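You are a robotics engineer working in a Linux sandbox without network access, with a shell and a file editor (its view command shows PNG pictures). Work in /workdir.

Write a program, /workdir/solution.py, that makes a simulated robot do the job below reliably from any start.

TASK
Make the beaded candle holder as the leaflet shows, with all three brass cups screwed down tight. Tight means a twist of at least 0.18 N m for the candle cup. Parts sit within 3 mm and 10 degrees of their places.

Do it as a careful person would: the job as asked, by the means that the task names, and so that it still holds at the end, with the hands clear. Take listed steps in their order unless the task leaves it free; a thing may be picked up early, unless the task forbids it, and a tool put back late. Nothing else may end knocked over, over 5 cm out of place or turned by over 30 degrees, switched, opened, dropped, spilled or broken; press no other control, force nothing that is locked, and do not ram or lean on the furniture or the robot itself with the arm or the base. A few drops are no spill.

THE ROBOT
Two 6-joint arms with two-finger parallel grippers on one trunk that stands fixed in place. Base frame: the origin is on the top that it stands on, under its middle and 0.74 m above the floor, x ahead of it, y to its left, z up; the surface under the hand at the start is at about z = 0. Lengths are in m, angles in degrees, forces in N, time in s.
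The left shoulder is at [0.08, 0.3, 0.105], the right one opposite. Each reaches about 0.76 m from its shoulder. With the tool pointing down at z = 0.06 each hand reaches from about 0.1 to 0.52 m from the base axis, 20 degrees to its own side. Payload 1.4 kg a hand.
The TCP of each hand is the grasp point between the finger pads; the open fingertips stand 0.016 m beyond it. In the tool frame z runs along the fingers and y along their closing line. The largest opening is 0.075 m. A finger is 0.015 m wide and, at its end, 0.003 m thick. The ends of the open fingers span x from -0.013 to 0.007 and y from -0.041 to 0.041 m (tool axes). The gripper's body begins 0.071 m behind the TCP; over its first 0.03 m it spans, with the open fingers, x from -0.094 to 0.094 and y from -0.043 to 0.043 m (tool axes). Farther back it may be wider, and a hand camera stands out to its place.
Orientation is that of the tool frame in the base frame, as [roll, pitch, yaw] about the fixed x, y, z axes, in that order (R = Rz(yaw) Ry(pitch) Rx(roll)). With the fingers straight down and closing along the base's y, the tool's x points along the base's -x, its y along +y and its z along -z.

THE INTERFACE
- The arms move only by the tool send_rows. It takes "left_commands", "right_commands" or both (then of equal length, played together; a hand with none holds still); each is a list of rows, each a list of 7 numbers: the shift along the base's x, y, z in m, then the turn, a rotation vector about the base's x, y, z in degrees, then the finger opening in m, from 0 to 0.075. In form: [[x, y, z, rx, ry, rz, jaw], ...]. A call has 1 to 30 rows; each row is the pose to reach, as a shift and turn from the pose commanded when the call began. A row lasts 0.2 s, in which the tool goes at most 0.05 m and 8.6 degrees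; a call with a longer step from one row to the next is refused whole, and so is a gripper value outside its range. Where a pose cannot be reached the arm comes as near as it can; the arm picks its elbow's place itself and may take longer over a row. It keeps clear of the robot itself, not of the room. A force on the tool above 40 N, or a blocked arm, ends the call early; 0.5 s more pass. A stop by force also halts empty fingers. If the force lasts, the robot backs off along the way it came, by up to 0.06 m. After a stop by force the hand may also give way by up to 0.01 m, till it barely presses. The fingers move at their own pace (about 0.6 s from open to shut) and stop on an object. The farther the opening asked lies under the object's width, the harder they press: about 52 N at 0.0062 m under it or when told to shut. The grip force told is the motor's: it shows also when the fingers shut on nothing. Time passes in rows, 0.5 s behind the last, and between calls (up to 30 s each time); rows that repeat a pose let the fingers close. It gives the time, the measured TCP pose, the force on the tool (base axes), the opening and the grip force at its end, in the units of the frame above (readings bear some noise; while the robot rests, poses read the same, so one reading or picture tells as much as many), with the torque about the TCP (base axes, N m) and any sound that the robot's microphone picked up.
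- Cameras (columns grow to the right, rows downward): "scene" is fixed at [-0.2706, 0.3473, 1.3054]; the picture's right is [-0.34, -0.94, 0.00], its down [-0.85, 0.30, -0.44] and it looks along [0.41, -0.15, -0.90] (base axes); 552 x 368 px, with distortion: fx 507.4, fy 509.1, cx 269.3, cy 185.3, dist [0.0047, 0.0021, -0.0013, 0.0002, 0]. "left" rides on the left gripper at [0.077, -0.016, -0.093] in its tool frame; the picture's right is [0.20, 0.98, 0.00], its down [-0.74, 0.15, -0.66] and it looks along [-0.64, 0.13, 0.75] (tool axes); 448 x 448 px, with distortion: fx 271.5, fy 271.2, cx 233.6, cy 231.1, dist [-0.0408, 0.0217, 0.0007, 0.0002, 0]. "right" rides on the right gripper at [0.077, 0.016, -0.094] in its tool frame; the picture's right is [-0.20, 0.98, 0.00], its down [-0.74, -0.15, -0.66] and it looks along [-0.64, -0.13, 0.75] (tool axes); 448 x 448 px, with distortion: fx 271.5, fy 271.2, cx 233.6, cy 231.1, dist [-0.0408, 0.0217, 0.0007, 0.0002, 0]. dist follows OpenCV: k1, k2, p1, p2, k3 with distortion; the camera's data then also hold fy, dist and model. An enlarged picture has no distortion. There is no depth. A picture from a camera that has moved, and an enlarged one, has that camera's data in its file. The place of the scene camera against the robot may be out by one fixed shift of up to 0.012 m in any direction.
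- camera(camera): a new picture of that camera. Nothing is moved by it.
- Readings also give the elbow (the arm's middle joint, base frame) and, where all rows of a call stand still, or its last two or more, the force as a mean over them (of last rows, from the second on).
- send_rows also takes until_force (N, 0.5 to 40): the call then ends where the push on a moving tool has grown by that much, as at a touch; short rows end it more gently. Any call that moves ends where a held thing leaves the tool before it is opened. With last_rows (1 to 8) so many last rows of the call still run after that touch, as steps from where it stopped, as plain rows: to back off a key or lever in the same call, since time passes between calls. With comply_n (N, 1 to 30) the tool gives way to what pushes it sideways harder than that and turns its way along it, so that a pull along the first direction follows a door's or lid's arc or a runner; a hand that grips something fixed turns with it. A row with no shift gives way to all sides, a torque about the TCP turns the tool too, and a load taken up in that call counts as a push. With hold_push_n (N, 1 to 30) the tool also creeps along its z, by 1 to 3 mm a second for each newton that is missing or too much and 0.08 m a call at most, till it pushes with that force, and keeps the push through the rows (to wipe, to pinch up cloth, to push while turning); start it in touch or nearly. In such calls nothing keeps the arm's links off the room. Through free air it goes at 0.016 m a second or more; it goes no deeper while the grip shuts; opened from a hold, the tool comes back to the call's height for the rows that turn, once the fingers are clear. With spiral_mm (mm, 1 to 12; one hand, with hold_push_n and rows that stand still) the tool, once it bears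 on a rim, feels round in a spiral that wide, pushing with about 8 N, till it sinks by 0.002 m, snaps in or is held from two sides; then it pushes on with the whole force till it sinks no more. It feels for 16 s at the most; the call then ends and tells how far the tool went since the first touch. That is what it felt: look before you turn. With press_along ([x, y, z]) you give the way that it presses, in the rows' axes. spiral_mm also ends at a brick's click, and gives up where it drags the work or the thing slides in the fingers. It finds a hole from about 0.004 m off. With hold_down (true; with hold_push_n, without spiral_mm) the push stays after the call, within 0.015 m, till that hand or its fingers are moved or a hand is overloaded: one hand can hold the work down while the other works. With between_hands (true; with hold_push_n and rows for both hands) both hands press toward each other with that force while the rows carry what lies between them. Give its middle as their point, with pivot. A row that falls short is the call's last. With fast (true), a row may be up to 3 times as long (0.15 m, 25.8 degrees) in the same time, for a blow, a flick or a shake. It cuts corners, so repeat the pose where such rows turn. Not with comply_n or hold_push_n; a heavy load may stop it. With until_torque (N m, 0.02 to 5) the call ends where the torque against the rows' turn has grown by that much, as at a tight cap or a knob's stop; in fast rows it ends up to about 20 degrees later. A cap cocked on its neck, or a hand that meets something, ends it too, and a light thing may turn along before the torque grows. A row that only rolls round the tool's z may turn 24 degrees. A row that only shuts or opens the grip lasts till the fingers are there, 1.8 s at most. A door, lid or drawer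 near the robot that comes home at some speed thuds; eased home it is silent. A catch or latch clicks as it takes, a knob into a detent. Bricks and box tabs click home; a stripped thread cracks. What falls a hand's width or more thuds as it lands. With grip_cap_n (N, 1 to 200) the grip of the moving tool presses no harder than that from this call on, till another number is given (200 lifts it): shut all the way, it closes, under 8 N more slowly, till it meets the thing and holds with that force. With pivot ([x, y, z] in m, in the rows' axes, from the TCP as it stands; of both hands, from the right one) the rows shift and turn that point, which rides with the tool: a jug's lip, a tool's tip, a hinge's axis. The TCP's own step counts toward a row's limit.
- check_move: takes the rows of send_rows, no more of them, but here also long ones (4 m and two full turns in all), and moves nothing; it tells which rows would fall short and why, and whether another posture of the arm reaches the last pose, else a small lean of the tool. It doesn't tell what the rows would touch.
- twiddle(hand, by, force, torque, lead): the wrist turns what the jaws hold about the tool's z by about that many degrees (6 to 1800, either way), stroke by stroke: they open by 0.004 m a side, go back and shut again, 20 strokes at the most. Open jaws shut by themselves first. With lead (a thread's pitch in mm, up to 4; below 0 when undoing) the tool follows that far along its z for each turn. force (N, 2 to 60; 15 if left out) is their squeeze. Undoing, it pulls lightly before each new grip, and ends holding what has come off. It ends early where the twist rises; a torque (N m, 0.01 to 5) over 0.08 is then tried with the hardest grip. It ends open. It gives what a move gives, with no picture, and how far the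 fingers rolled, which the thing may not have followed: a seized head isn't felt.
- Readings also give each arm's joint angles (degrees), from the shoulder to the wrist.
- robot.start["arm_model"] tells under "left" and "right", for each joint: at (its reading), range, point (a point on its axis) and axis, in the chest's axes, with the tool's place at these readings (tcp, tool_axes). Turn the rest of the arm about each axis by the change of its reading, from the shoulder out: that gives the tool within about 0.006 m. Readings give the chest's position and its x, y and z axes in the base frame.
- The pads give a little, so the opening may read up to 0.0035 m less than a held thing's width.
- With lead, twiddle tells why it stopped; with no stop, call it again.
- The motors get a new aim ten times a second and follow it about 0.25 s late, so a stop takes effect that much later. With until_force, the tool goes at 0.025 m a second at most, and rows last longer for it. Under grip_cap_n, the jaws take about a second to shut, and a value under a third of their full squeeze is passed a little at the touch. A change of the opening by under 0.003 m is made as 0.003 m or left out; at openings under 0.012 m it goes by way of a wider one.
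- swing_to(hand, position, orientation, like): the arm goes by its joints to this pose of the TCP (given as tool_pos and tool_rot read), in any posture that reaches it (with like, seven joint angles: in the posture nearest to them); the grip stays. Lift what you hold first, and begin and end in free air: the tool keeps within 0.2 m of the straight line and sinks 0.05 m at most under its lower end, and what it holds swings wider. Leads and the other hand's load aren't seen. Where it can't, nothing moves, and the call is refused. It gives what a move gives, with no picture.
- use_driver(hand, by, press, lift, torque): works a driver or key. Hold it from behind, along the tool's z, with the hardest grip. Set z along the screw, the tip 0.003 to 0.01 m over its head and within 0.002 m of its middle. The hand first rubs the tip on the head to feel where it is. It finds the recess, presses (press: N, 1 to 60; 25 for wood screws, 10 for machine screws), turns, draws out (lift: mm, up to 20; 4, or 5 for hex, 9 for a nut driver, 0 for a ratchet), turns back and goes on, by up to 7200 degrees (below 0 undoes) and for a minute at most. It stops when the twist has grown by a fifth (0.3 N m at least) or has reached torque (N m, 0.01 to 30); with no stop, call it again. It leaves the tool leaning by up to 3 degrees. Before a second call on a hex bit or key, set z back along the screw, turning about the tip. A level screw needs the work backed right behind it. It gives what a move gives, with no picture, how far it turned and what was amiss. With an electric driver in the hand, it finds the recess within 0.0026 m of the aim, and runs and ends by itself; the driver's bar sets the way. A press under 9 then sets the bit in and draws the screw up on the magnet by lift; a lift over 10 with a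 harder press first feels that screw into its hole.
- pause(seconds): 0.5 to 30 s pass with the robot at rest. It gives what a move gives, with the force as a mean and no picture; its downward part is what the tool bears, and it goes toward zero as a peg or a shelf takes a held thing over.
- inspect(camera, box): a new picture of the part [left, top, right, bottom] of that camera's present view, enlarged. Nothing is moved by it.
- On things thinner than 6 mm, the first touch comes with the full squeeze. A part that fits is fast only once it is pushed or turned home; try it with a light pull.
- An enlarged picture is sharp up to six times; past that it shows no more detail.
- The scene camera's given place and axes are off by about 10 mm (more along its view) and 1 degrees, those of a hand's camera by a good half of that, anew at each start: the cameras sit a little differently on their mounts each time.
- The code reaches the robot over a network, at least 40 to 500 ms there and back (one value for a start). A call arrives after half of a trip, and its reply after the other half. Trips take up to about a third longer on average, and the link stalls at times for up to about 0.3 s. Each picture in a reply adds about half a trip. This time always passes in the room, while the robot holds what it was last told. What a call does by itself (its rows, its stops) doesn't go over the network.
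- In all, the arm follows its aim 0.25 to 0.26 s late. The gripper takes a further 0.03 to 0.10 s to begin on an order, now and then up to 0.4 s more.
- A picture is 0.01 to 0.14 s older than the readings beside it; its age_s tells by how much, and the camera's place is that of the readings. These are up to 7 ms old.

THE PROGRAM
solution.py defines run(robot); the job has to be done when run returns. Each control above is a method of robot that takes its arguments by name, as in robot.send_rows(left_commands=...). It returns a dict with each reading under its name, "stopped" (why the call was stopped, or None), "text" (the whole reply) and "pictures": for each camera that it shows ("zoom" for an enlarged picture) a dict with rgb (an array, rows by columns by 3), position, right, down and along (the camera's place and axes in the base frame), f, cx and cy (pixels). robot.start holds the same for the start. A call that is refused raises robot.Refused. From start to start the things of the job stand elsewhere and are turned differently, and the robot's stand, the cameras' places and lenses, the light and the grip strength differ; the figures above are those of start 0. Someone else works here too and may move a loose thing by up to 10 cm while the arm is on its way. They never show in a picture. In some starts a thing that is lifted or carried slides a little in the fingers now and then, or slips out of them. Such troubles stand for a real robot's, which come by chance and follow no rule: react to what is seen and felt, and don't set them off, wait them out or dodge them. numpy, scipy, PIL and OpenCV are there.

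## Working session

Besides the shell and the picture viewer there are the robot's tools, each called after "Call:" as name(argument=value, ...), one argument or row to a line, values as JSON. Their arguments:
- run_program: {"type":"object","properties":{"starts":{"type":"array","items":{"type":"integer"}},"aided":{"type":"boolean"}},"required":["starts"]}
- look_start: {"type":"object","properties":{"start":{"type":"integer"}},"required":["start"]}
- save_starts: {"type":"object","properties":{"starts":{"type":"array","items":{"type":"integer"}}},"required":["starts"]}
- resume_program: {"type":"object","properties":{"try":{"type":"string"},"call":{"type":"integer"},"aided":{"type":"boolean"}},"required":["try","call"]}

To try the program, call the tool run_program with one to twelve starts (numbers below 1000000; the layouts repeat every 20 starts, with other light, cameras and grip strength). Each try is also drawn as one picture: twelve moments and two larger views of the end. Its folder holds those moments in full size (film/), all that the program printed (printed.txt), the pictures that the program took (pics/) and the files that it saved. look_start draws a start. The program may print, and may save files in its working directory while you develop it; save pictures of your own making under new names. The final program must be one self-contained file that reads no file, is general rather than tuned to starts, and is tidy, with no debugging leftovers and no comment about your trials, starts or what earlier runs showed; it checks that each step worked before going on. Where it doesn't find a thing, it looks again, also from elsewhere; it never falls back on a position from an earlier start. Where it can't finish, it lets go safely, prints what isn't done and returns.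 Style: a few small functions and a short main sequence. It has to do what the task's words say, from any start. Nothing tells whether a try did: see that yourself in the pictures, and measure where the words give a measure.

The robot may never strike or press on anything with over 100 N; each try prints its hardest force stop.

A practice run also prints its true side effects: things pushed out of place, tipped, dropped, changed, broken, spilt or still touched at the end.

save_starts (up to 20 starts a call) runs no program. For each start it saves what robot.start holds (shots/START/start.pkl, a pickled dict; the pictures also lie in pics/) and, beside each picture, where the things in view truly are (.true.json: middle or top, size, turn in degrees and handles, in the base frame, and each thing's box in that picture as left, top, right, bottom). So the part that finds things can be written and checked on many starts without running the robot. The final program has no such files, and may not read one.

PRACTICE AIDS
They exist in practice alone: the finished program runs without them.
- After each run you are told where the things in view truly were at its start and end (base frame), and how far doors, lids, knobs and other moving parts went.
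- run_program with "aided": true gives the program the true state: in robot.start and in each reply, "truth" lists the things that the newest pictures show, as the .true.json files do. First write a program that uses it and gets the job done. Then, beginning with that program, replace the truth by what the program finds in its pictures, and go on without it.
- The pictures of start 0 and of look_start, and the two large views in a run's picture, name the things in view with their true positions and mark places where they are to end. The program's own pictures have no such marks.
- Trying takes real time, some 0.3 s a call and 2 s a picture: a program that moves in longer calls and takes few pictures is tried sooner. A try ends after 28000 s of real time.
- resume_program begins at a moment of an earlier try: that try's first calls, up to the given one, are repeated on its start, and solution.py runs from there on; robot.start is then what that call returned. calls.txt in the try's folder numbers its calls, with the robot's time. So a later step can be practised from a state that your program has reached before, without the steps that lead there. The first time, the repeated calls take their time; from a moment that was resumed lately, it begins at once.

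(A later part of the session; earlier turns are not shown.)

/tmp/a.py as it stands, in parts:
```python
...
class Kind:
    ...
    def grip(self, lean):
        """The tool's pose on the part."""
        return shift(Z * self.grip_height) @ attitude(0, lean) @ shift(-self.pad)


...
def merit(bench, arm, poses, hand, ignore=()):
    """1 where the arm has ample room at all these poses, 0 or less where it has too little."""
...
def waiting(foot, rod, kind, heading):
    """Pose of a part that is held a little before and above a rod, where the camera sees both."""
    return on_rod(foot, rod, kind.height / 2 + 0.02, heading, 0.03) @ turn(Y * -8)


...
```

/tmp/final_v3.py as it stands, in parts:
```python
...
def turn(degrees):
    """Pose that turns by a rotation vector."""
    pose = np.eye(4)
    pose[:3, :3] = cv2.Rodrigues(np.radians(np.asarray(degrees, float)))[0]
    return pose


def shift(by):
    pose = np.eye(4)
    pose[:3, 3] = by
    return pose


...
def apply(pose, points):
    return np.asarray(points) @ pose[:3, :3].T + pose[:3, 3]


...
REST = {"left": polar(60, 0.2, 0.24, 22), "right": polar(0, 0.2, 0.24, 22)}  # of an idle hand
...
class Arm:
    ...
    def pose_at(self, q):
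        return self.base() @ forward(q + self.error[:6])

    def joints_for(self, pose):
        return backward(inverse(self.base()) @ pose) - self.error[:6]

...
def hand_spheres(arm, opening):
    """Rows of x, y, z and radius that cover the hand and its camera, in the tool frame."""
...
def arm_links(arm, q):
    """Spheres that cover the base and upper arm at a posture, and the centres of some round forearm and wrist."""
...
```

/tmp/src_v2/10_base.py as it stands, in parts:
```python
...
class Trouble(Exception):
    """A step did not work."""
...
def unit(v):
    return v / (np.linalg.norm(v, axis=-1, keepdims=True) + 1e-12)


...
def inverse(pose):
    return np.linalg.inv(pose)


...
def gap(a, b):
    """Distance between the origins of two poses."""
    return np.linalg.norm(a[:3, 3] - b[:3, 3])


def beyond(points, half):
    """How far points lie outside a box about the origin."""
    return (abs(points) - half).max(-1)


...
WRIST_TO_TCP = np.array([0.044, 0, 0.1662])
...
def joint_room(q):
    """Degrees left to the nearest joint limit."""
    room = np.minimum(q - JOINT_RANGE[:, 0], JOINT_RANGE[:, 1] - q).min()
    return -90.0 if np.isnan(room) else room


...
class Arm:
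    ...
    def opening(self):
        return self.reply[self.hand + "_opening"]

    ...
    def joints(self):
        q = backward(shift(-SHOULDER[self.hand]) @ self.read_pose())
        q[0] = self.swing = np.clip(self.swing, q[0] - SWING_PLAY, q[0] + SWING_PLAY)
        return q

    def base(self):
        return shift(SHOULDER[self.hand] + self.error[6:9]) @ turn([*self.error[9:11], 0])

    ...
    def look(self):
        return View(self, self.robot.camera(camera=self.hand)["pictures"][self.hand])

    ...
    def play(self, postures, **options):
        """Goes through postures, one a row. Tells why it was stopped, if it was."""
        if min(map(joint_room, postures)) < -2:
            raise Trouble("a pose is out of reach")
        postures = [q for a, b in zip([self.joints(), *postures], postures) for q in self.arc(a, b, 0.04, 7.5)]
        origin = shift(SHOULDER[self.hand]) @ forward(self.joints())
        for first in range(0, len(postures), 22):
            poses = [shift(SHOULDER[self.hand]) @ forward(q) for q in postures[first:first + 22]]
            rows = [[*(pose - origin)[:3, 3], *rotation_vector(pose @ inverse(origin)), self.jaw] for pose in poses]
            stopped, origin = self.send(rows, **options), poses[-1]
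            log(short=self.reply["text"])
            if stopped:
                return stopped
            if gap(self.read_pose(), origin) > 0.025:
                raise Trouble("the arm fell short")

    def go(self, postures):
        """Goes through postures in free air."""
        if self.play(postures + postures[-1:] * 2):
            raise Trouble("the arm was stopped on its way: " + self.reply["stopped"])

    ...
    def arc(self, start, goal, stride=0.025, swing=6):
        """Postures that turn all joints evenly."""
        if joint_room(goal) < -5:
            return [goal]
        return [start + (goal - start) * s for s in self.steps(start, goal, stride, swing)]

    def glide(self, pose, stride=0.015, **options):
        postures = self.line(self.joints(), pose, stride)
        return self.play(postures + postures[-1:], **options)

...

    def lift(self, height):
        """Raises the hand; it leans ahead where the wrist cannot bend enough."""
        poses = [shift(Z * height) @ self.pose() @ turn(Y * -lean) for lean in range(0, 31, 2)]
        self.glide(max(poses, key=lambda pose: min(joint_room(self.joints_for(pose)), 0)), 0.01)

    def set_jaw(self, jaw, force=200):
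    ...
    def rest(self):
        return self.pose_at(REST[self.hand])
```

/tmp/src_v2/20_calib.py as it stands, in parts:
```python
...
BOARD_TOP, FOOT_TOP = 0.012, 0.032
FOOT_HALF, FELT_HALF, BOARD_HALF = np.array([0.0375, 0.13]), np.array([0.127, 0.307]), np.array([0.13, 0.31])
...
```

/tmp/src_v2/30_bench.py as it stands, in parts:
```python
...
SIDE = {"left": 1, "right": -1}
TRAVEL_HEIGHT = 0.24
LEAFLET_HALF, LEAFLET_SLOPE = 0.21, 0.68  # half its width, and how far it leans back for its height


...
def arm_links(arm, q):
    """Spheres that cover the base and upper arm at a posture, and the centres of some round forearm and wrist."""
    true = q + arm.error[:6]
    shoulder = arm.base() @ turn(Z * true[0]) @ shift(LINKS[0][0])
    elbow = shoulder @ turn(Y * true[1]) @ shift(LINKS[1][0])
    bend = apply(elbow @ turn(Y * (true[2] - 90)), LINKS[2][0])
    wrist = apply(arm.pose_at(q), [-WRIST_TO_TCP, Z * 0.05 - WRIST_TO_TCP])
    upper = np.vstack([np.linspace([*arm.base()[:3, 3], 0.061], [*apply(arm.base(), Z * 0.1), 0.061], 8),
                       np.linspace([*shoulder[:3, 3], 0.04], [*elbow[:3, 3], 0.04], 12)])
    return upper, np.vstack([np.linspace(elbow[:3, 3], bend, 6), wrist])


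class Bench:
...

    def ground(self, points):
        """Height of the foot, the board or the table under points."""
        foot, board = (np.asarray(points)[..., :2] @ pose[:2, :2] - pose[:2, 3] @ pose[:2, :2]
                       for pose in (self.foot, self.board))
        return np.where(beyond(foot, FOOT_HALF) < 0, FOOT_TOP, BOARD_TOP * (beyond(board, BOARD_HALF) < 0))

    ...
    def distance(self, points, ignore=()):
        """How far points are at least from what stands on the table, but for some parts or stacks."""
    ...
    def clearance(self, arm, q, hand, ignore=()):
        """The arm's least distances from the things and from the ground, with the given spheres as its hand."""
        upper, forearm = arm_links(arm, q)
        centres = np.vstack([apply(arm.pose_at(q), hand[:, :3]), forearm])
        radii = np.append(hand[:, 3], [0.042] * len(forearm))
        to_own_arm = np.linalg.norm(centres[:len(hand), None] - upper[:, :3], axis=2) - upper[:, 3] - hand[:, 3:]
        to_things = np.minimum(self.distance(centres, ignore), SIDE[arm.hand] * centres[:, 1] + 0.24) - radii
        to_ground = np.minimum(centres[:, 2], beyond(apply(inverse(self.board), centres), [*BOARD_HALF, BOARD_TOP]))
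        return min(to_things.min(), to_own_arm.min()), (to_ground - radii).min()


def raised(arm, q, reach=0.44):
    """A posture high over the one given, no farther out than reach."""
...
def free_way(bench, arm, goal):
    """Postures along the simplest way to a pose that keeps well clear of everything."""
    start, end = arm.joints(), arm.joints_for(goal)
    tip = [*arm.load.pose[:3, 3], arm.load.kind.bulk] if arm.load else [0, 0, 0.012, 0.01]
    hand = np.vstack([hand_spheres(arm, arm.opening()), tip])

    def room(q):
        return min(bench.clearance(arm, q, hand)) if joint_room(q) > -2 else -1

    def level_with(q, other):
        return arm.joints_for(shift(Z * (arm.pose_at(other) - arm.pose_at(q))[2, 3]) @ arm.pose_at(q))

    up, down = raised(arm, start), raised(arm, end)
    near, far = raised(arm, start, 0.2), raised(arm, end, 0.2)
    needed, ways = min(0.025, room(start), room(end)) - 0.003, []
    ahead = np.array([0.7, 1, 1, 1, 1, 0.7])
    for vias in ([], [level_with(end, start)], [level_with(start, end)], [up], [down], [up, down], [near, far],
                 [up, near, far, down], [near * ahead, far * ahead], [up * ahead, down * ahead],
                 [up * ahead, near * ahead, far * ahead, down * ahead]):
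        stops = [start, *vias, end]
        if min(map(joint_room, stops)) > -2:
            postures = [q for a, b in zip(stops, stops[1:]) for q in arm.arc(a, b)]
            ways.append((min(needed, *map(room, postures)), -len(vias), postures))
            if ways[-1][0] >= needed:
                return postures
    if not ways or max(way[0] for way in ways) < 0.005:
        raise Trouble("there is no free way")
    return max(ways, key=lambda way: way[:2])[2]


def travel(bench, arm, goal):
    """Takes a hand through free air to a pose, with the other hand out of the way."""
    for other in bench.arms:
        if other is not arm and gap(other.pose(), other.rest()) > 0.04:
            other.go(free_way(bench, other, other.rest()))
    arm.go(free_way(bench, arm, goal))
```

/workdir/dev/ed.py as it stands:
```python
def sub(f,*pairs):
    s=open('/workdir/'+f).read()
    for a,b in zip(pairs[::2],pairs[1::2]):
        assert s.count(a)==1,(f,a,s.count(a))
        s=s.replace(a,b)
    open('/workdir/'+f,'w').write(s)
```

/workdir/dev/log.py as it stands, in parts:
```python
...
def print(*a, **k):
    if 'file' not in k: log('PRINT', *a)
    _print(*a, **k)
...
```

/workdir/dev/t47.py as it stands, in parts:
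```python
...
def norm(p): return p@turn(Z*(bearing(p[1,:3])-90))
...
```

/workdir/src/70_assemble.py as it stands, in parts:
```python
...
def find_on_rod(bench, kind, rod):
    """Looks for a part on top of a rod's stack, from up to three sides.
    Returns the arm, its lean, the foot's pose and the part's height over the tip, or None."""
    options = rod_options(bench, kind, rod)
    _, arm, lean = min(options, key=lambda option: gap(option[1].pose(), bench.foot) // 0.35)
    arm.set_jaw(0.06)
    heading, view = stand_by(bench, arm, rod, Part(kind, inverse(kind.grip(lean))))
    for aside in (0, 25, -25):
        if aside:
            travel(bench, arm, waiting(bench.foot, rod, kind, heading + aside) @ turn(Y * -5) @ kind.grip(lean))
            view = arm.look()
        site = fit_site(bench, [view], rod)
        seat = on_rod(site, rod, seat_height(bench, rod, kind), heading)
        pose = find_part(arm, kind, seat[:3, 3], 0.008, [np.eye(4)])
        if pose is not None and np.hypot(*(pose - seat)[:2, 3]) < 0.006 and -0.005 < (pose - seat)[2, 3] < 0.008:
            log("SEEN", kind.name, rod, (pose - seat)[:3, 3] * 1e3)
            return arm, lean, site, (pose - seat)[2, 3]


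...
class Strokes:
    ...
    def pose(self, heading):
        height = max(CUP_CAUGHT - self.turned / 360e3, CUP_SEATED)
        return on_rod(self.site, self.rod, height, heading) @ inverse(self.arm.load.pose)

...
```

```bash
cd /workdir; cat src/40*.py; sed -n 1,60p src/25*.py; cat dev/off.py dev/t53.py dev/wrap.py dev/log.py
```

```text
# ---------------------------------------------------------------- looking round

# Swing, reach, height and lean of the hand for pictures that cover the table; the last shows a plain stretch.
LOOKOUTS = {"left": [(swing, 0.2, 0.24, 21) for swing in (45, 10, -25, -55)]
            + [(swing, 0.15, 0.165, 3) for swing in (-70, -35, 0, 35, 70)],
            "right": [(swing, 0.2, 0.24, 21) for swing in (10, 40, 65)]
            + [(swing, 0.15, 0.165, 3) for swing in (70, 40, 10)]}
SITE_SPREAD = np.array([0.004, 0.004, 0.003, 0.5, 0.5, 1.5])


def sweep(arm, posture):
    """Moves between postures that are above everything on the table."""
    arm.go(arm.arc(arm.joints(), posture))


def look_from(arm, postures):
    views = []
    for posture in postures:
        sweep(arm, posture)
        views.append(arm.look())
    return views


def lookouts(arm, spread):
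    return [polar(swing * spread, *rest) for swing, *rest in LOOKOUTS[arm.hand]]


def rise(arm):
    """Lifts the hand straight off the table, then draws it in."""
    out = arm.pose()[:3, 3] - arm.base()[:3, 3]
    arm.glide(arm.pose_at(polar(bearing(out), np.clip(np.hypot(*out[:2]) - 0.01, 0.2, 0.38), 0.2, 22)))
    sweep(arm, np.append(bearing(out), REST[arm.hand][1:]))


def postures_facing(arm, spot):
    """Varied postures from which the hand's camera sees a spot on the table."""
    out = spot - SHOULDER[arm.hand]
    for swing, back, height, twist in ((0, 0.09, 0.21, 0), (-32, 0.05, 0.22, 0), (32, 0.05, 0.22, 0),
                                       (15, 0.14, 0.19, -20), (-15, 0.14, 0.19, 20), (0, 0.03, 0.24, 15)):
        reach = np.clip(np.hypot(*out[:2]) - back, 0.17, 0.36)
        place = apply(arm.base() @ turn(Z * np.clip(bearing(out) + swing, -62, 62)), [reach, 0, height])
        heading = bearing(spot - place + unit(out) * 0.1) + twist
        for lean in range(8, 45, 3):
            q = arm.joints_for(shift(place) @ attitude(heading, lean))
            if joint_room(q) > 2 and abs(q[0]) < 68 and SIDE[arm.hand] * place[1] > -0.12:
                yield q
                break


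def list_parts(bench, views):
    """Notes the loose parts: of each kind, as many of the clearest patches as are not on the rods yet."""
    bench.loose, wanted = [], [kind for kind, _ in ORDER]
    for kind in sum(bench.stacks, []):
        wanted.remove(kind)
    for clearness, kind, place in spot_parts(bench, views):
        if kind in wanted and clearness > 0.2:
            wanted.remove(kind)
            bench.loose.append(Part(kind, shift(place + Z * kind.height / 2)))


def survey(bench):
    """Looks all over the table with both hands, calibrates them and notes where everything is."""
    views, tips, foot, spread = [], [], None, next(bench.lookouts)
    for arm in bench.arms:
        arm.error = np.zeros(17)
        rise(arm)
    for arm in bench.arms:
        views += look_from(arm, lookouts(arm, spread))
        tips += fingertip_marks(arm)
        foot = spot_foot(views) if foot is None else foot
        if foot is None:
            raise Trouble("the foot is not to be seen")
        views += look_from(arm, postures_facing(arm, np.array([*foot[:2], FOOT_TOP])))
        sweep(arm, REST[arm.hand])
    bench.foot, bench.board, count, misfit = calibrate(bench.arms, views, tips, foot)
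    log("calibrated", len(views), len(tips), count, misfit)
    if count < 1500 or misfit > 0.8:
        raise Trouble("the pictures of the foot do not agree")
    bench.leaflet = spot_leaflet(bench, views)
    list_parts(bench, views)


def site_marks(bench, sight, pose, reach):
    """Finds, within a reach in pixels, the rods, the parts on them and what these leave to be seen of the foot."""
    view, mask = sight.view, sight.view.open_sight()
    found = [rod_marks(view, pose, reach, [bench.stack_top(rod) for rod in range(len(RODS))])]
    for part in sorted(bench.stacked(), key=lambda part: gap(pose @ part.pose, view.camera())):
        if abs(view.project(apply(pose, part.pose[:3, 3])) - view.middle).max() < view.middle.max() * 1.1:
            seen = inverse(view.tool()) @ pose @ part.pose
            found.append(sight.marks(part.kind, seen, 0.6 * reach / sight.scale(seen)).within(mask))
            found[-1].points = apply(part.pose, found[-1].points)
            cover(view, mask, apply(pose @ part.pose, part.kind.points * 1.15))
    return found + [foot_marks(view, pose, reach).within(mask)]


def fit_site(bench, views, rod):
    """The foot's pose as it appears to one hand near a rod."""
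    def moved(values):
        return bench.foot @ shift(middle + values[:3]) @ turn(values[3:]) @ shift(-middle)

    def misfit(values):
        pose, cameras = moved(values), {view: view.camera() for view in views}
        return np.concatenate([found.misfit(pose, cameras[found.view]) for found in marks])

    values, middle, sights = np.zeros(6), RODS[rod] * [1, 1, 0.5], [Sight(view) for view in views]
    for tolerance, reach in ((8, 14), (4, 7), (2, 3), (1.5, 2.5)):
        marks = [found for sight in sights for found in site_marks(bench, sight, moved(values), reach)]
        values = robust_fit(misfit, np.zeros(6), SITE_SPREAD, tolerance, begin=values, steps=3)
    log("  site", values[:3] * 1e3, values[3:], len(misfit(values)), (abs(misfit(values)) < 0.7).sum(), np.median(abs(misfit(values))), site=(marks, moved(values)))
    if (abs(misfit(values)) < 0.7).sum() < 25 * len(views):
        raise Trouble("the foot is not where it was")
    return moved(values)


def look_round(bench):
    """Looks all over the table again and notes where the foot is now. Returns the pictures."""
    views, facing, spread = [], [], next(bench.lookouts)
    for arm in bench.arms:
        travel(bench, arm, arm.rest())
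        views += look_from(arm, lookouts(arm, spread))
        facing += look_from(arm, list(postures_facing(arm, bench.foot[:3, 3] + Z * FOOT_TOP))[:3])
        sweep(arm, REST[arm.hand])
    place = spot_foot(views + facing, bearing(bench.foot[:3, 0]) + np.arange(-24, 25, 3))
    if place is None:
        raise Trouble("the foot is not to be seen")
    log("  foot", bench.foot[:3, 3] * 1e3, bearing(bench.foot[:3, 0]), place * [1e3, 1e3, 1])
    bench.foot = level_pose(place)
    site = fit_site(bench, facing, MIDDLE)
    bench.foot = level_pose([*site[:2, 3], bearing(site[:3, 0])])
    log("  foot", bench.foot[:3, 3] * 1e3, bearing(bench.foot[:3, 0]))
    return views + facing


# ---------------------------------------------------------------- the parts, and fitting them to a picture

def rings(outline, count=40):
    """Points on circles about the z axis, given by their radii and heights."""
    angles = np.arange(count) * 2 * np.pi / count
    return np.array([(r * np.cos(a), r * np.sin(a), z) for r, z in outline for a in angles])


class Kind:
    """A sort of part: round about its z axis, with its origin half way up. It consists of convex pieces,
    the top one first, and shows rims (radius, height). Its colour is a mean and a spread of colour_code."""

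    def __init__(self, name, pieces, rims, colour, grip_width, grip_height, pad):
        self.name, self.pieces, self.rims, self.colour = name, [rings(p) for p in pieces], rims, np.array(colour)
        self.grip_width, self.grip_height, self.pad = grip_width, grip_height, np.array(pad)
        self.points = np.vstack(self.pieces)
        self.radius, self.height = self.points[:, 0].max(), np.ptp(self.points[:, 2])
        self.bulk = np.linalg.norm(self.points, axis=1).max()

    def grip(self, lean):
        """The tool's pose on the part."""
        return shift(Z * self.grip_height) @ attitude(0, lean) @ shift(-self.pad)


HOLE = [(0.0047, 0), (0.0037, 0.001)]  # radius and depth of the two ends of its chamfer


def bead(name, radius, face, height, colour, fullness=2, levels=np.sin(np.linspace(-np.pi / 2, np.pi / 2, 13))):
    outline = [(np.sqrt(radius ** 2 - (radius ** 2 - face ** 2) * abs(s) ** fullness), s * height / 2) for s in levels]
    return Kind(name, [outline], [(r, side * (height / 2 - depth)) for side in (-1, 1) for r, depth in HOLE], colour,
                2 * radius, 0, (0, 0, max(0.007, 0.019 - 0.4 * height)))


KINDS = LARGE, SMALL, DISC, ROUND, FACETED, CUP = (
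    bead("large bead", 0.0191, 0.0094, 0.033, [(0.17, 0.23, 0), (0.1, 0.12, 0.6)]),
    bead("small bead", 0.0129, 0.0076, 0.021, [(0.5, 0.45, -0.2), (0.16, 0.22, 0.7)]),
    bead("disc bead", 0.0181, 0.0136, 0.016, [(-0.02, -0.02, 0.55), (0.09, 0.09, 0.25)], 2.6),
    bead("round bead", 0.015, 0.0075, 0.026, [(-0.8, -0.08, -0.2), (0.28, 0.12, 0.7)]),
    bead("faceted bead", 0.0159, 0.0088, 0.024, [(-0.03, -0.12, -0.9), (0.09, 0.1, 0.45)], 2, (-1, -0.4, 0.4, 1)),
    Kind("candle cup", [[(0.0136, 0.018), (0.0135, -0.0042)], [(0.0214, -0.0029), (0.0214, -0.0054)],
                        [(0.0082, -0.0054), (0.0082, -0.018)]], [(0.0136, 0.018), (0.0115, 0.018)],
         [(0.22, 0.9, -0.5), (0.18, 0.42, 1)], 0.0276, 0.012, (-0.002, 0, 0.007)))

SHORT, MIDDLE, LONG = range(3)
ORDER = [(LARGE, SHORT), (LARGE, MIDDLE), (LARGE, LONG), (SMALL, SHORT), (DISC, MIDDLE), (ROUND, LONG),
         (ROUND, MIDDLE), (DISC, LONG), (FACETED, LONG), (SMALL, LONG), (CUP, SHORT), (CUP, MIDDLE), (CUP, LONG)]


class Part:
    def __init__(self, kind, pose):
        self.kind, self.pose = kind, pose

    def points(self):
        return apply(self.pose, self.kind.points)


def pointing(axis):
    """A turn that takes the z axis to the given one."""
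"""offline helpers: exec src, rebuild views"""
import glob,pickle,sys,time,json
sys.path.insert(0,'/workdir/dev')
from mont import mont
for f in sorted(glob.glob('/workdir/src/*.py')): exec(compile(open(f).read(),f,'exec'))
def log(*a,**k): pass
np.set_printoptions(precision=4,suppress=True,linewidth=170)
def mkarm(h,err=None):
    a=Arm.__new__(Arm);a.hand=h;a.error=np.zeros(17) if err is None else err;a.load=None;return a
def mkview(d,arms):
    v=View.__new__(View);v.__dict__.update(d);v.arm=arms[d['arm']];v.load=None;v.rgb=d['rgb'].astype('f4');return v
def dots(im,U,c=(255,0,0),k=1):
    for u in np.reshape(U,(-1,2)):
        if abs(u).max()<5e3: cv2.circle(im,(int(round(u[0]*16)),int(round(u[1]*16))),k*16,c,-1,cv2.LINE_AA,4)
def truth(s):
    L={}
    for c in('scene','left','right'):
        for t in json.load(open(f'/workdir/shots/{s%20}/pics/000_{c}.true.json'))['things']: L[t['name'],tuple(t['centre'])]=t
    return list(L.values())
def load(run):
    """bench, survey views, close views, truth list (centre in calibrated frame)"""
    f=sorted(glob.glob(f'/workdir/runs/{run}/state_*.pkl'),key=lambda f:int(f.split('_')[-1][:-4]))[0]
    d,T=pickle.load(open(f,'rb'));b=Bench.__new__(Bench);b.__dict__.update(d)
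    arms={e['hand']:mkarm(e['hand'],e['error']) for e in d['arms']};b.arms=list(arms.values());b.loose=[]
    V=[mkview(x,arms) for x in pickle.load(open(f'/workdir/runs/{run}/views.pkl','rb'))]
    try: C=[mkview(x,arms) for x in pickle.load(open(f'/workdir/runs/{run}/close.pkl','rb'))]
    except FileNotFoundError: C=[]
    tf=[t for t in T if t['name']=='slate foot'][0]['centre']
    for t in T: t['p']=apply(b.foot,np.array(t['centre'])-[tf[0],tf[1],0])
    return b,V,C,T
def u8(v): return np.ascontiguousarray(v.rgb.astype('u1'))
def state(run,n):
    d,_=pickle.load(open(f'/workdir/runs/{run}/state_{n}.pkl','rb'));b=Bench.__new__(Bench);b.__dict__.update(d);K={k.name:k for k in KINDS}
    b.arms=[mkarm(e['hand'],e['error']) for e in d['arms']];b.stacks=[[K[k] for k in s] for s in d['stacks']];b.loose=[Part(K[p['kind']],p['pose']) for p in d['loose']];b.tried=[]
    return b
from final_v3 import *
class A(Arm):
    def __init__(s,h): s.hand=h; s.error=np.zeros(17)
L,R=A('left'),A('right')
def q(j,h): return np.array([j[0]*(-1 if h=='left' else 1),j[1],j[3],j[4],j[5]-90,-j[6]])
for jl,jr,op in (([-59.8,-19.6,0,93.6,83.8,90,.1],[82.0,29.7,0,48.8,75.8,98.4,-91.6],.0456),([-59.5,-19.8,0,94.1,83.6,90.6,.3],[82.1,31.3,0,52.9,73.1,99.8,-90.3],.0286)):
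    ql,qr=q(jl,'left'),q(jr,'right'); print(R.pose_at(qr)[:3,3].round(3))
    ul,fl=arm_links(L,ql); ur,fr=arm_links(R,qr); h=hand_spheres(R,op)
    other=np.vstack([ul,np.c_[fl,[.042]*len(fl)]])
    mine=np.vstack([np.c_[apply(R.pose_at(qr),h[:,:3]),h[:,3]],np.c_[fr,[.042]*len(fr)]])
    D=np.linalg.norm(mine[:,None,:3]-other[:,:3],axis=2)-mine[:,3:]-other[:,3]
    i,j=np.unravel_index(D.argmin(),D.shape); print(D.min().round(4),i,len(h),mine[i].round(3),j,other[j].round(3), D[len(h):].min().round(4))


# ======== development only
import pickle, os, time
np.set_printoptions(precision=4, suppress=True, linewidth=170)
class Counted:
    def __init__(s, robot, n=0): s.r, s.n, s.start, s.Refused, s.truth, s.last = robot, n, robot.start, robot.Refused, robot.start.get('truth'), robot.start
    def __getattr__(s, name):
        def call(**k):
            s.n += 1
            r = getattr(s.r, name)(**k)
            if r.get('truth'): s.truth = r['truth']
            s.last = r
            return r
        return call
def dump_views(views, name='views.pkl'):
    pickle.dump([dict(v.__dict__, arm=v.arm.hand, error=v.arm.error, rgb=v.rgb.astype('u1')) for v in views], open(name, 'wb'))


_R = None; _T = {}
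def tilt_of(pose): return angle_between(pose[:3, 2], Z)
def _fmt(x):
    if isinstance(x, np.ndarray): return '[' + ' '.join('%.1f' % v for v in x.ravel()) + ']'
    if isinstance(x, (float, np.floating)): return '%.4f' % x if abs(x) < .1 else '%.2f' % x
    return str(x)
_LOG = open('log.txt', 'w')
def log(*a, show=None, site=None, truth=None, state=None, short=None):
    a = list(a)
    if short is not None:
        a = [l[:200] for l in short.split('\n') if 'short' in l or 'reach' in l or 'sound' in l or 'heard' in l]
        if not a: return
    if state is not None: save_state(state)
    if show:
        s, k, p = show; im = np.ascontiguousarray(s.view.rgb.astype('u1'))
        for u in s.pixels(p, s.edges(k, p)[0]):
            if abs(u).max() < 3e3: cv2.circle(im, (int(u[0] * 16), int(u[1] * 16)), 16, (255, 0, 0), -1, cv2.LINE_AA, 4)
        cv2.imwrite(f'fit_{_R.n:04d}.jpg', im[..., ::-1])
        pickle.dump((dict(s.view.__dict__, arm=s.view.arm.hand, error=s.view.arm.error, load=None, rgb=cv2.imencode('.png', s.view.rgb.astype('u1'))[1]), k.name, p), open(f'fit_{_R.n:04d}.pkl', 'wb'))
    if site:
        marks, p = site; v = marks[-1].view; im = np.ascontiguousarray(v.rgb.astype('u1'))
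        for m in marks:
            if m.view is v:
                for u, e in zip(m.pixels, m.misfit(p, v.camera())):
                    cv2.circle(im, (int(u[0] * 16), int(u[1] * 16)), 16, (255, 0, 0) if abs(e) > 1.2 else (0, 0, 255), -1, cv2.LINE_AA, 4)
        cv2.imwrite(f'site_{_R.n:04d}.jpg', im[..., ::-1])
    if truth and _R.truth:
        arm, rod = truth
        for t in _R.truth:
            if t['name'] == 'slate foot': _T['foot'] = t
        L = [t for t in _R.truth if arm.load and t['name'] == arm.load.kind.name]
        if L and 'foot' in _T:
            f = _T['foot']; tip = apply(level_pose([*f['centre'][:2], f['yaw'] + 90]), RODS[rod])
            t = min(L, key=lambda t: np.linalg.norm(t['centre'] - tip))
            a += ['TRUE', (t['centre'] - tip - Z * arm.load.kind.height / 2) * 1e3, t['tilt'], t['yaw'], 'foot', np.array([*f['centre'][:2], f['yaw']]) * [1e3, 1e3, 1]]
    print(_R.n, *map(_fmt, a), file=_LOG, flush=True)
_print = print
def print(*a, **k):
    if 'file' not in k: log('PRINT', *a)
    _print(*a, **k)
def save_state(bench, extra=None):
    d = dict(bench.__dict__, arms=[{k: v for k, v in a.__dict__.items() if k not in ('robot', 'reply', 'wide_view')} for a in bench.arms])
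    d['wide'] = [dict(a.wide_view.__dict__, arm=None, rgb=np.zeros((448, 1))) for a in bench.arms]
    d['loose'] = [dict(p.__dict__, kind=p.kind.name) for p in bench.loose]
    d['lookouts'] = None
    d['stacks'] = [[k.name for k in s] for s in bench.stacks]
    pickle.dump((d, extra), open(f'state_{_R.n}.pkl', 'wb'))
def load_state(run, n):
    d, extra = pickle.load(open(f'/workdir/runs/{run}/state_{n}.pkl', 'rb'))
    bench = Bench.__new__(Bench); K = {k.name: k for k in KINDS}
    bench.__dict__.update(d); bench.arms = []
    for e, w in zip(d['arms'], d['wide']):
        a = Arm.__new__(Arm); a.__dict__.update(e, robot=_R, reply=_R.r.pause(seconds=.5))
        a.wide_view = View.__new__(View); a.wide_view.__dict__.update(w, arm=a); bench.arms.append(a)
    _R.n += 2; bench.lookouts = itertools.cycle((0.8, 0.9, 1))
    bench.stacks = [[K[k] for k in s] for s in d['stacks']]
    bench.loose = [Part(K[p['kind']], p['pose']) for p in d['loose']]
    return bench
_run = run
def run(robot):
    global _R, Bench, survey, ORDER
    _R = Counted(robot)
    if robot.start['time_s'] > 1:
        name, n = open('/workdir/dev/resume.txt').read().split()
        _R.n = int(n); b = load_state(name, int(n)); _add = add_part; done = [sum(map(len, b.stacks))]
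        def add(bench, kind, rod, again):
            if done[0] > 0: done[0] -= 1
            else: _add(bench, kind, rod, again)
        globals().update(add_part=add, Bench=lambda r: b, survey=lambda b: None)
    _run(_R)
    log('END', _R.last.get('time_s'))
```

```bash
cd /workdir/dev; cat > t53.py <<'E'
from final_v3 import *
class A(Arm):
    def __init__(s,h): s.hand=h; s.error=np.zeros(17)
L,R=A('left'),A('right')
def P(p,r): return shift(p)@turn(Z*r[2])@turn(Y*r[1])@turn(X*r[0])
print(REST)
for p,r,op in (((0.1938,0.1665,0.2326),(-154.4,-8.2,-10.2),.0456),((0.1979,0.1695,0.2027),(-157.0,-9.2,-11.5),.0286)):
    qr=R.joints_for(P(p,r)); print(qr.round(1))
    for ql in (REST['left'], REST['left']*[-1,1,1,1,1,1]):
        print(' left tcp',L.pose_at(ql)[:3,3].round(3))
        ul,fl=arm_links(L,ql); ur,fr=arm_links(R,qr); h=hand_spheres(R,op); hl=hand_spheres(L,.075)
        other=np.vstack([ul,np.c_[fl,[.042]*len(fl)],np.c_[apply(L.pose_at(ql),hl[:,:3]),hl[:,3]]])
        mine=np.vstack([np.c_[apply(R.pose_at(qr),h[:,:3]),h[:,3]],np.c_[fr,[.042]*len(fr)]])
        D=np.linalg.norm(mine[:,None,:3]-other[:,:3],axis=2)-mine[:,3:]-other[:,3]
        i,j=np.unravel_index(D.argmin(),D.shape); print('  ',D.min().round(4),i,len(h),mine[i].round(3),j,other[j].round(3), D[len(h):].min().round(4))
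E
python t53.py; grep -n "other arm" -r /workdir/runs/0[34]*/*/printed.txt /workdir/runs/0[34]*/printed.txt 2>/dev/null | cut -c1-400 | head; ls /workdir/runs | tail -30
```

```text
{'left': array([ 6.00000000e+01, -1.94917710e+01,  9.34615735e+01,  8.40301975e+01,
        4.73386293e-16,  1.25336263e-15]), 'right': array([  0.        , -19.49177099,  93.46157352,  84.03019747,
         0.        ,   0.        ])}
[ 82.   29.8  48.8  75.9  -8.3 -91.6]
 left tcp [0.16  0.473 0.24 ]
   0.0338 191 221 [0.099 0.22  0.289 0.   ] 16 [0.038 0.262 0.286 0.04 ] 0.0701
 left tcp [0.16  0.127 0.24 ]
   -0.0402 228 221 [0.127 0.127 0.33  0.042] 57 [0.126 0.119 0.317 0.014] -0.0402
[ 82.1  31.3  52.9  73.   -9.9 -90.3]
 left tcp [0.16  0.473 0.24 ]
   0.0334 0 221 [0.104 0.206 0.276 0.014] 16 [0.038 0.262 0.286 0.04 ] 0.069
 left tcp [0.16  0.127 0.24 ]
   -0.0457 228 221 [0.13  0.137 0.301 0.042] 65 [0.132 0.141 0.31  0.014] -0.0457
/workdir/runs/042_start145/printed.txt:18:right hand out of reach, approached as far as the arm can: row 8 (row 8: the arm would meet the other arm; short by 0.006 m and 1.0 degrees)
/workdir/runs/043_start145/printed.txt:18:right hand out of reach, approached as far as the arm can: row 6 (row 6: the arm would meet the other arm; short by 0.019 m and 2.0 degrees)
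037_start72
038_start101
038_start105
038_start111
038_start69
038_start76
038_start78
039_start121
039_start122
039_start123
039_start126
039_start127
039_start130
039_start131
039_start132
039_start135
039_start137
039_start138
039_start139
040_start140
040_start144
040_start145
040_start148
040_start149
040_start153
040_start154
040_start156
041_start144
042_start145
043_start145
```

```bash
cd /workdir/dev; cp -r ../src ../src_v3; cat > e10.py <<'E'
from ed import sub
sub('src/10_base.py',
'''        if min(map(joint_room, postures)) < -2:
            raise Trouble("a pose is out of reach")
''','''        if min(map(joint_room, postures)) < min(joint_room(self.joints()), 0) - 2:
            raise Trouble("a pose is out of reach")
''',
'''    def lift(self, height):
        """Raises the hand; it leans ahead where the wrist cannot bend enough."""
        poses = [shift(Z * height) @ self.pose() @ turn(Y * -lean) for lean in range(0, 31, 2)]
        self.glide(max(poses, key=lambda pose: min(joint_room(self.joints_for(pose)), 0)), 0.01)
''','''    def eased(self, pose):
        """A pose with the fingers leaning away from the arm's base as far as the joints need it."""
        place = shift(pose[:3, 3])
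        axis = unit(np.cross(apply(pose, -WRIST_TO_TCP) - self.base()[:3, 3], Z))
        return max((place @ turn(axis * lean) @ inverse(place) @ pose for lean in range(0, 41, 2)),
                   key=lambda leaning: min(joint_room(self.joints_for(leaning)), 0.5))

    def lift(self, height):
        self.glide(self.eased(shift(Z * height) @ self.pose()), 0.01)
''')
sub('src/30_bench.py',
'''TRAVEL_HEIGHT = 0.24
''','''TRAVEL_HEIGHT = 0.24
ARM_BERTH = 0.035  # the robot keeps this much room between its arms
''',
'''    """Spheres that cover the base and upper arm at a posture, and the centres of some round forearm and wrist."""
''','''    """Spheres that cover the base and upper arm at a posture, and those that cover the forearm and wrist."""
''',
'''    return upper, np.vstack([np.linspace(elbow[:3, 3], bend, 6), wrist])
''','''    return upper, np.insert(np.vstack([np.linspace(elbow[:3, 3], bend, 6), wrist]), 3, 0.042, axis=1)


def room_between(spheres, others):
    return (np.linalg.norm(spheres[:, None, :3] - others[:, :3], axis=2) - spheres[:, 3:] - others[:, 3]).min()
''',
'''    def ground(self, points):
''','''    def other(self, arm):
        return self.arms[arm is self.arms[0]]

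    def ground(self, points):
''',
'''        """The arm's least distances from the things and from the ground, with the given spheres as its hand."""
        upper, forearm = arm_links(arm, q)
        centres = np.vstack([apply(arm.pose_at(q), hand[:, :3]), forearm])
        radii = np.append(hand[:, 3], [0.042] * len(forearm))
        to_own_arm = np.linalg.norm(centres[:len(hand), None] - upper[:, :3], axis=2) - upper[:, 3] - hand[:, 3:]
        to_things = np.minimum(self.distance(centres, ignore), SIDE[arm.hand] * centres[:, 1] + 0.24) - radii
        to_ground = np.minimum(centres[:, 2], beyond(apply(inverse(self.board), centres), [*BOARD_HALF, BOARD_TOP]))
        return min(to_things.min(), to_own_arm.min()), (to_ground - radii).min()
''','''        """The arm's least distances from the things and from the ground, with the given spheres as its hand
        and the other arm at rest."""
        (upper, forearm), other = arm_links(arm, q), self.other(arm)
        hand = np.column_stack([apply(arm.pose_at(q), hand[:, :3]), hand[:, 3]])
        spheres = np.vstack([hand, forearm])
        centres, radii = spheres[:, :3], spheres[:, 3]
        to_other_arm = room_between(spheres, np.vstack(arm_links(other, REST[other.hand]))) - ARM_BERTH
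        to_things = np.minimum(self.distance(centres, ignore), SIDE[arm.hand] * centres[:, 1] + 0.24) - radii
        to_ground = np.minimum(centres[:, 2], beyond(apply(inverse(self.board), centres), [*BOARD_HALF, BOARD_TOP]))
        return min(to_things.min(), room_between(hand, upper), to_other_arm), (to_ground - radii).min()
''',
'''    start, end = arm.joints(), arm.joints_for(goal)
    tip =''','''    start, end = arm.joints(), arm.joints_for(goal)
    if joint_room(end) < -2:
        raise Trouble("a pose is out of reach")
    tip =''',
'''        return min(bench.clearance(arm, q, hand)) if joint_room(q) > -2 else -1
''','''        return min(bench.clearance(arm, q, hand))
''',
'''        return arm.joints_for(shift(Z * (arm.pose_at(other) - arm.pose_at(q))[2, 3]) @ arm.pose_at(q))
''','''        return arm.joints_for(arm.eased(shift(Z * (arm.pose_at(other) - arm.pose_at(q))[2, 3]) @ arm.pose_at(q)))
''',
'''        stops = [start, *vias, end]
        if min(map(joint_room, stops)) > -2:
            postures = [q for a, b in zip(stops, stops[1:]) for q in arm.arc(a, b)]
''','''        if all(joint_room(q) >= 0.5 for q in vias):
            postures = [q for a, b in zip([start, *vias], [*vias, end]) for q in arm.arc(a, b)]
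''',
'''    if not ways or max(way[0] for way in ways) < 0.005:
''','''    if max(way[0] for way in ways) < 0.005:
''',
'''    for other in bench.arms:
        if other is not arm and gap(other.pose(), other.rest()) > 0.04:
            other.go(free_way(bench, other, other.rest()))
''','''    other = bench.other(arm)
    if gap(other.pose(), other.rest()) > 0.04:
        other.go(free_way(bench, other, other.rest()))
''')
sub('src/70_assemble.py',
'''        if aside:
            travel(bench, arm, waiting(bench.foot, rod, kind, heading + aside) @ turn(Y * -5) @ kind.grip(lean))
            view = arm.look()
''','''        if aside:
            lookout = waiting(bench.foot, rod, kind, heading + aside) @ turn(Y * -5) @ kind.grip(lean)
            if merit(bench, arm, [lookout], hand_spheres(arm, arm.opening())) <= 0:
                continue
            travel(bench, arm, lookout)
            view = arm.look()
''')
E
python e10.py; python strip.py /tmp/x.py; sed -n 1,40p ../src/20_calib.py
```

```text
1717 lines
big calibrate 27
big free_way 29
undefined set()


# ---------------------------------------------------------------- the foot, and calibrating on it

BOARD_TOP, FOOT_TOP = 0.012, 0.032
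FOOT_HALF, FELT_HALF, BOARD_HALF = np.array([0.0375, 0.13]), np.array([0.127, 0.307]), np.array([0.13, 0.31])
RODS = np.array([[0, 0.09, 0.095], [0, 0, 0.116], [0, -0.09, 0.161]])  # tips: short, middle, long
ROD_RADIUS = 0.003
FINGERTIP = np.array([0.006, 0.00165, 0.015])  # the corner that is uppermost in the hand's picture
ERROR_SPREAD = np.array([1, 1, 1.5, 4, 1.5, 4, 0.02, 0.02, 0.01, 1, 1, 0.007, 0.007, 0.007, 0.6, 0.6, 0.6])


def level_pose(place):
    """Pose of something flat on the table, from its x, y and turn."""
    return shift([place[0], place[1], 0]) @ turn(Z * place[2])


def rectangle(half, height, spacing):
    """Points round a rectangle, and their outward directions."""
    points, outward = [], []
    for axis, side in itertools.product((0, 1), (-1, 1)):
        for along in np.arange(-half[1 - axis] + 0.006, half[1 - axis] - 0.005, spacing):
            points.append(np.roll([side * half[axis], along], axis).tolist() + [height])
            outward.append(side * np.eye(3)[axis])
    return np.array(points), np.array(outward)


def across(view, camera, points, along, toward):
    """Pixels of points on edges that run along given directions, and the edges' normals in the picture."""
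    pixels = view.project(points, camera)
    normals = unit(view.project(points + along * 1e-3, camera) - pixels)[:, ::-1] * [-1, 1]
    side = ((view.project(points + toward * 1e-3, camera) - pixels) * normals).sum(1)
    return pixels, normals * np.where(side < 0, -1, 1)[:, None]


def profile(image, pixels, normals, offsets):
    """An image's values at offsets along each normal."""
    return sample(image, pixels[:, None] + normals[:, None] * np.atleast_2d(offsets)[..., None])
```

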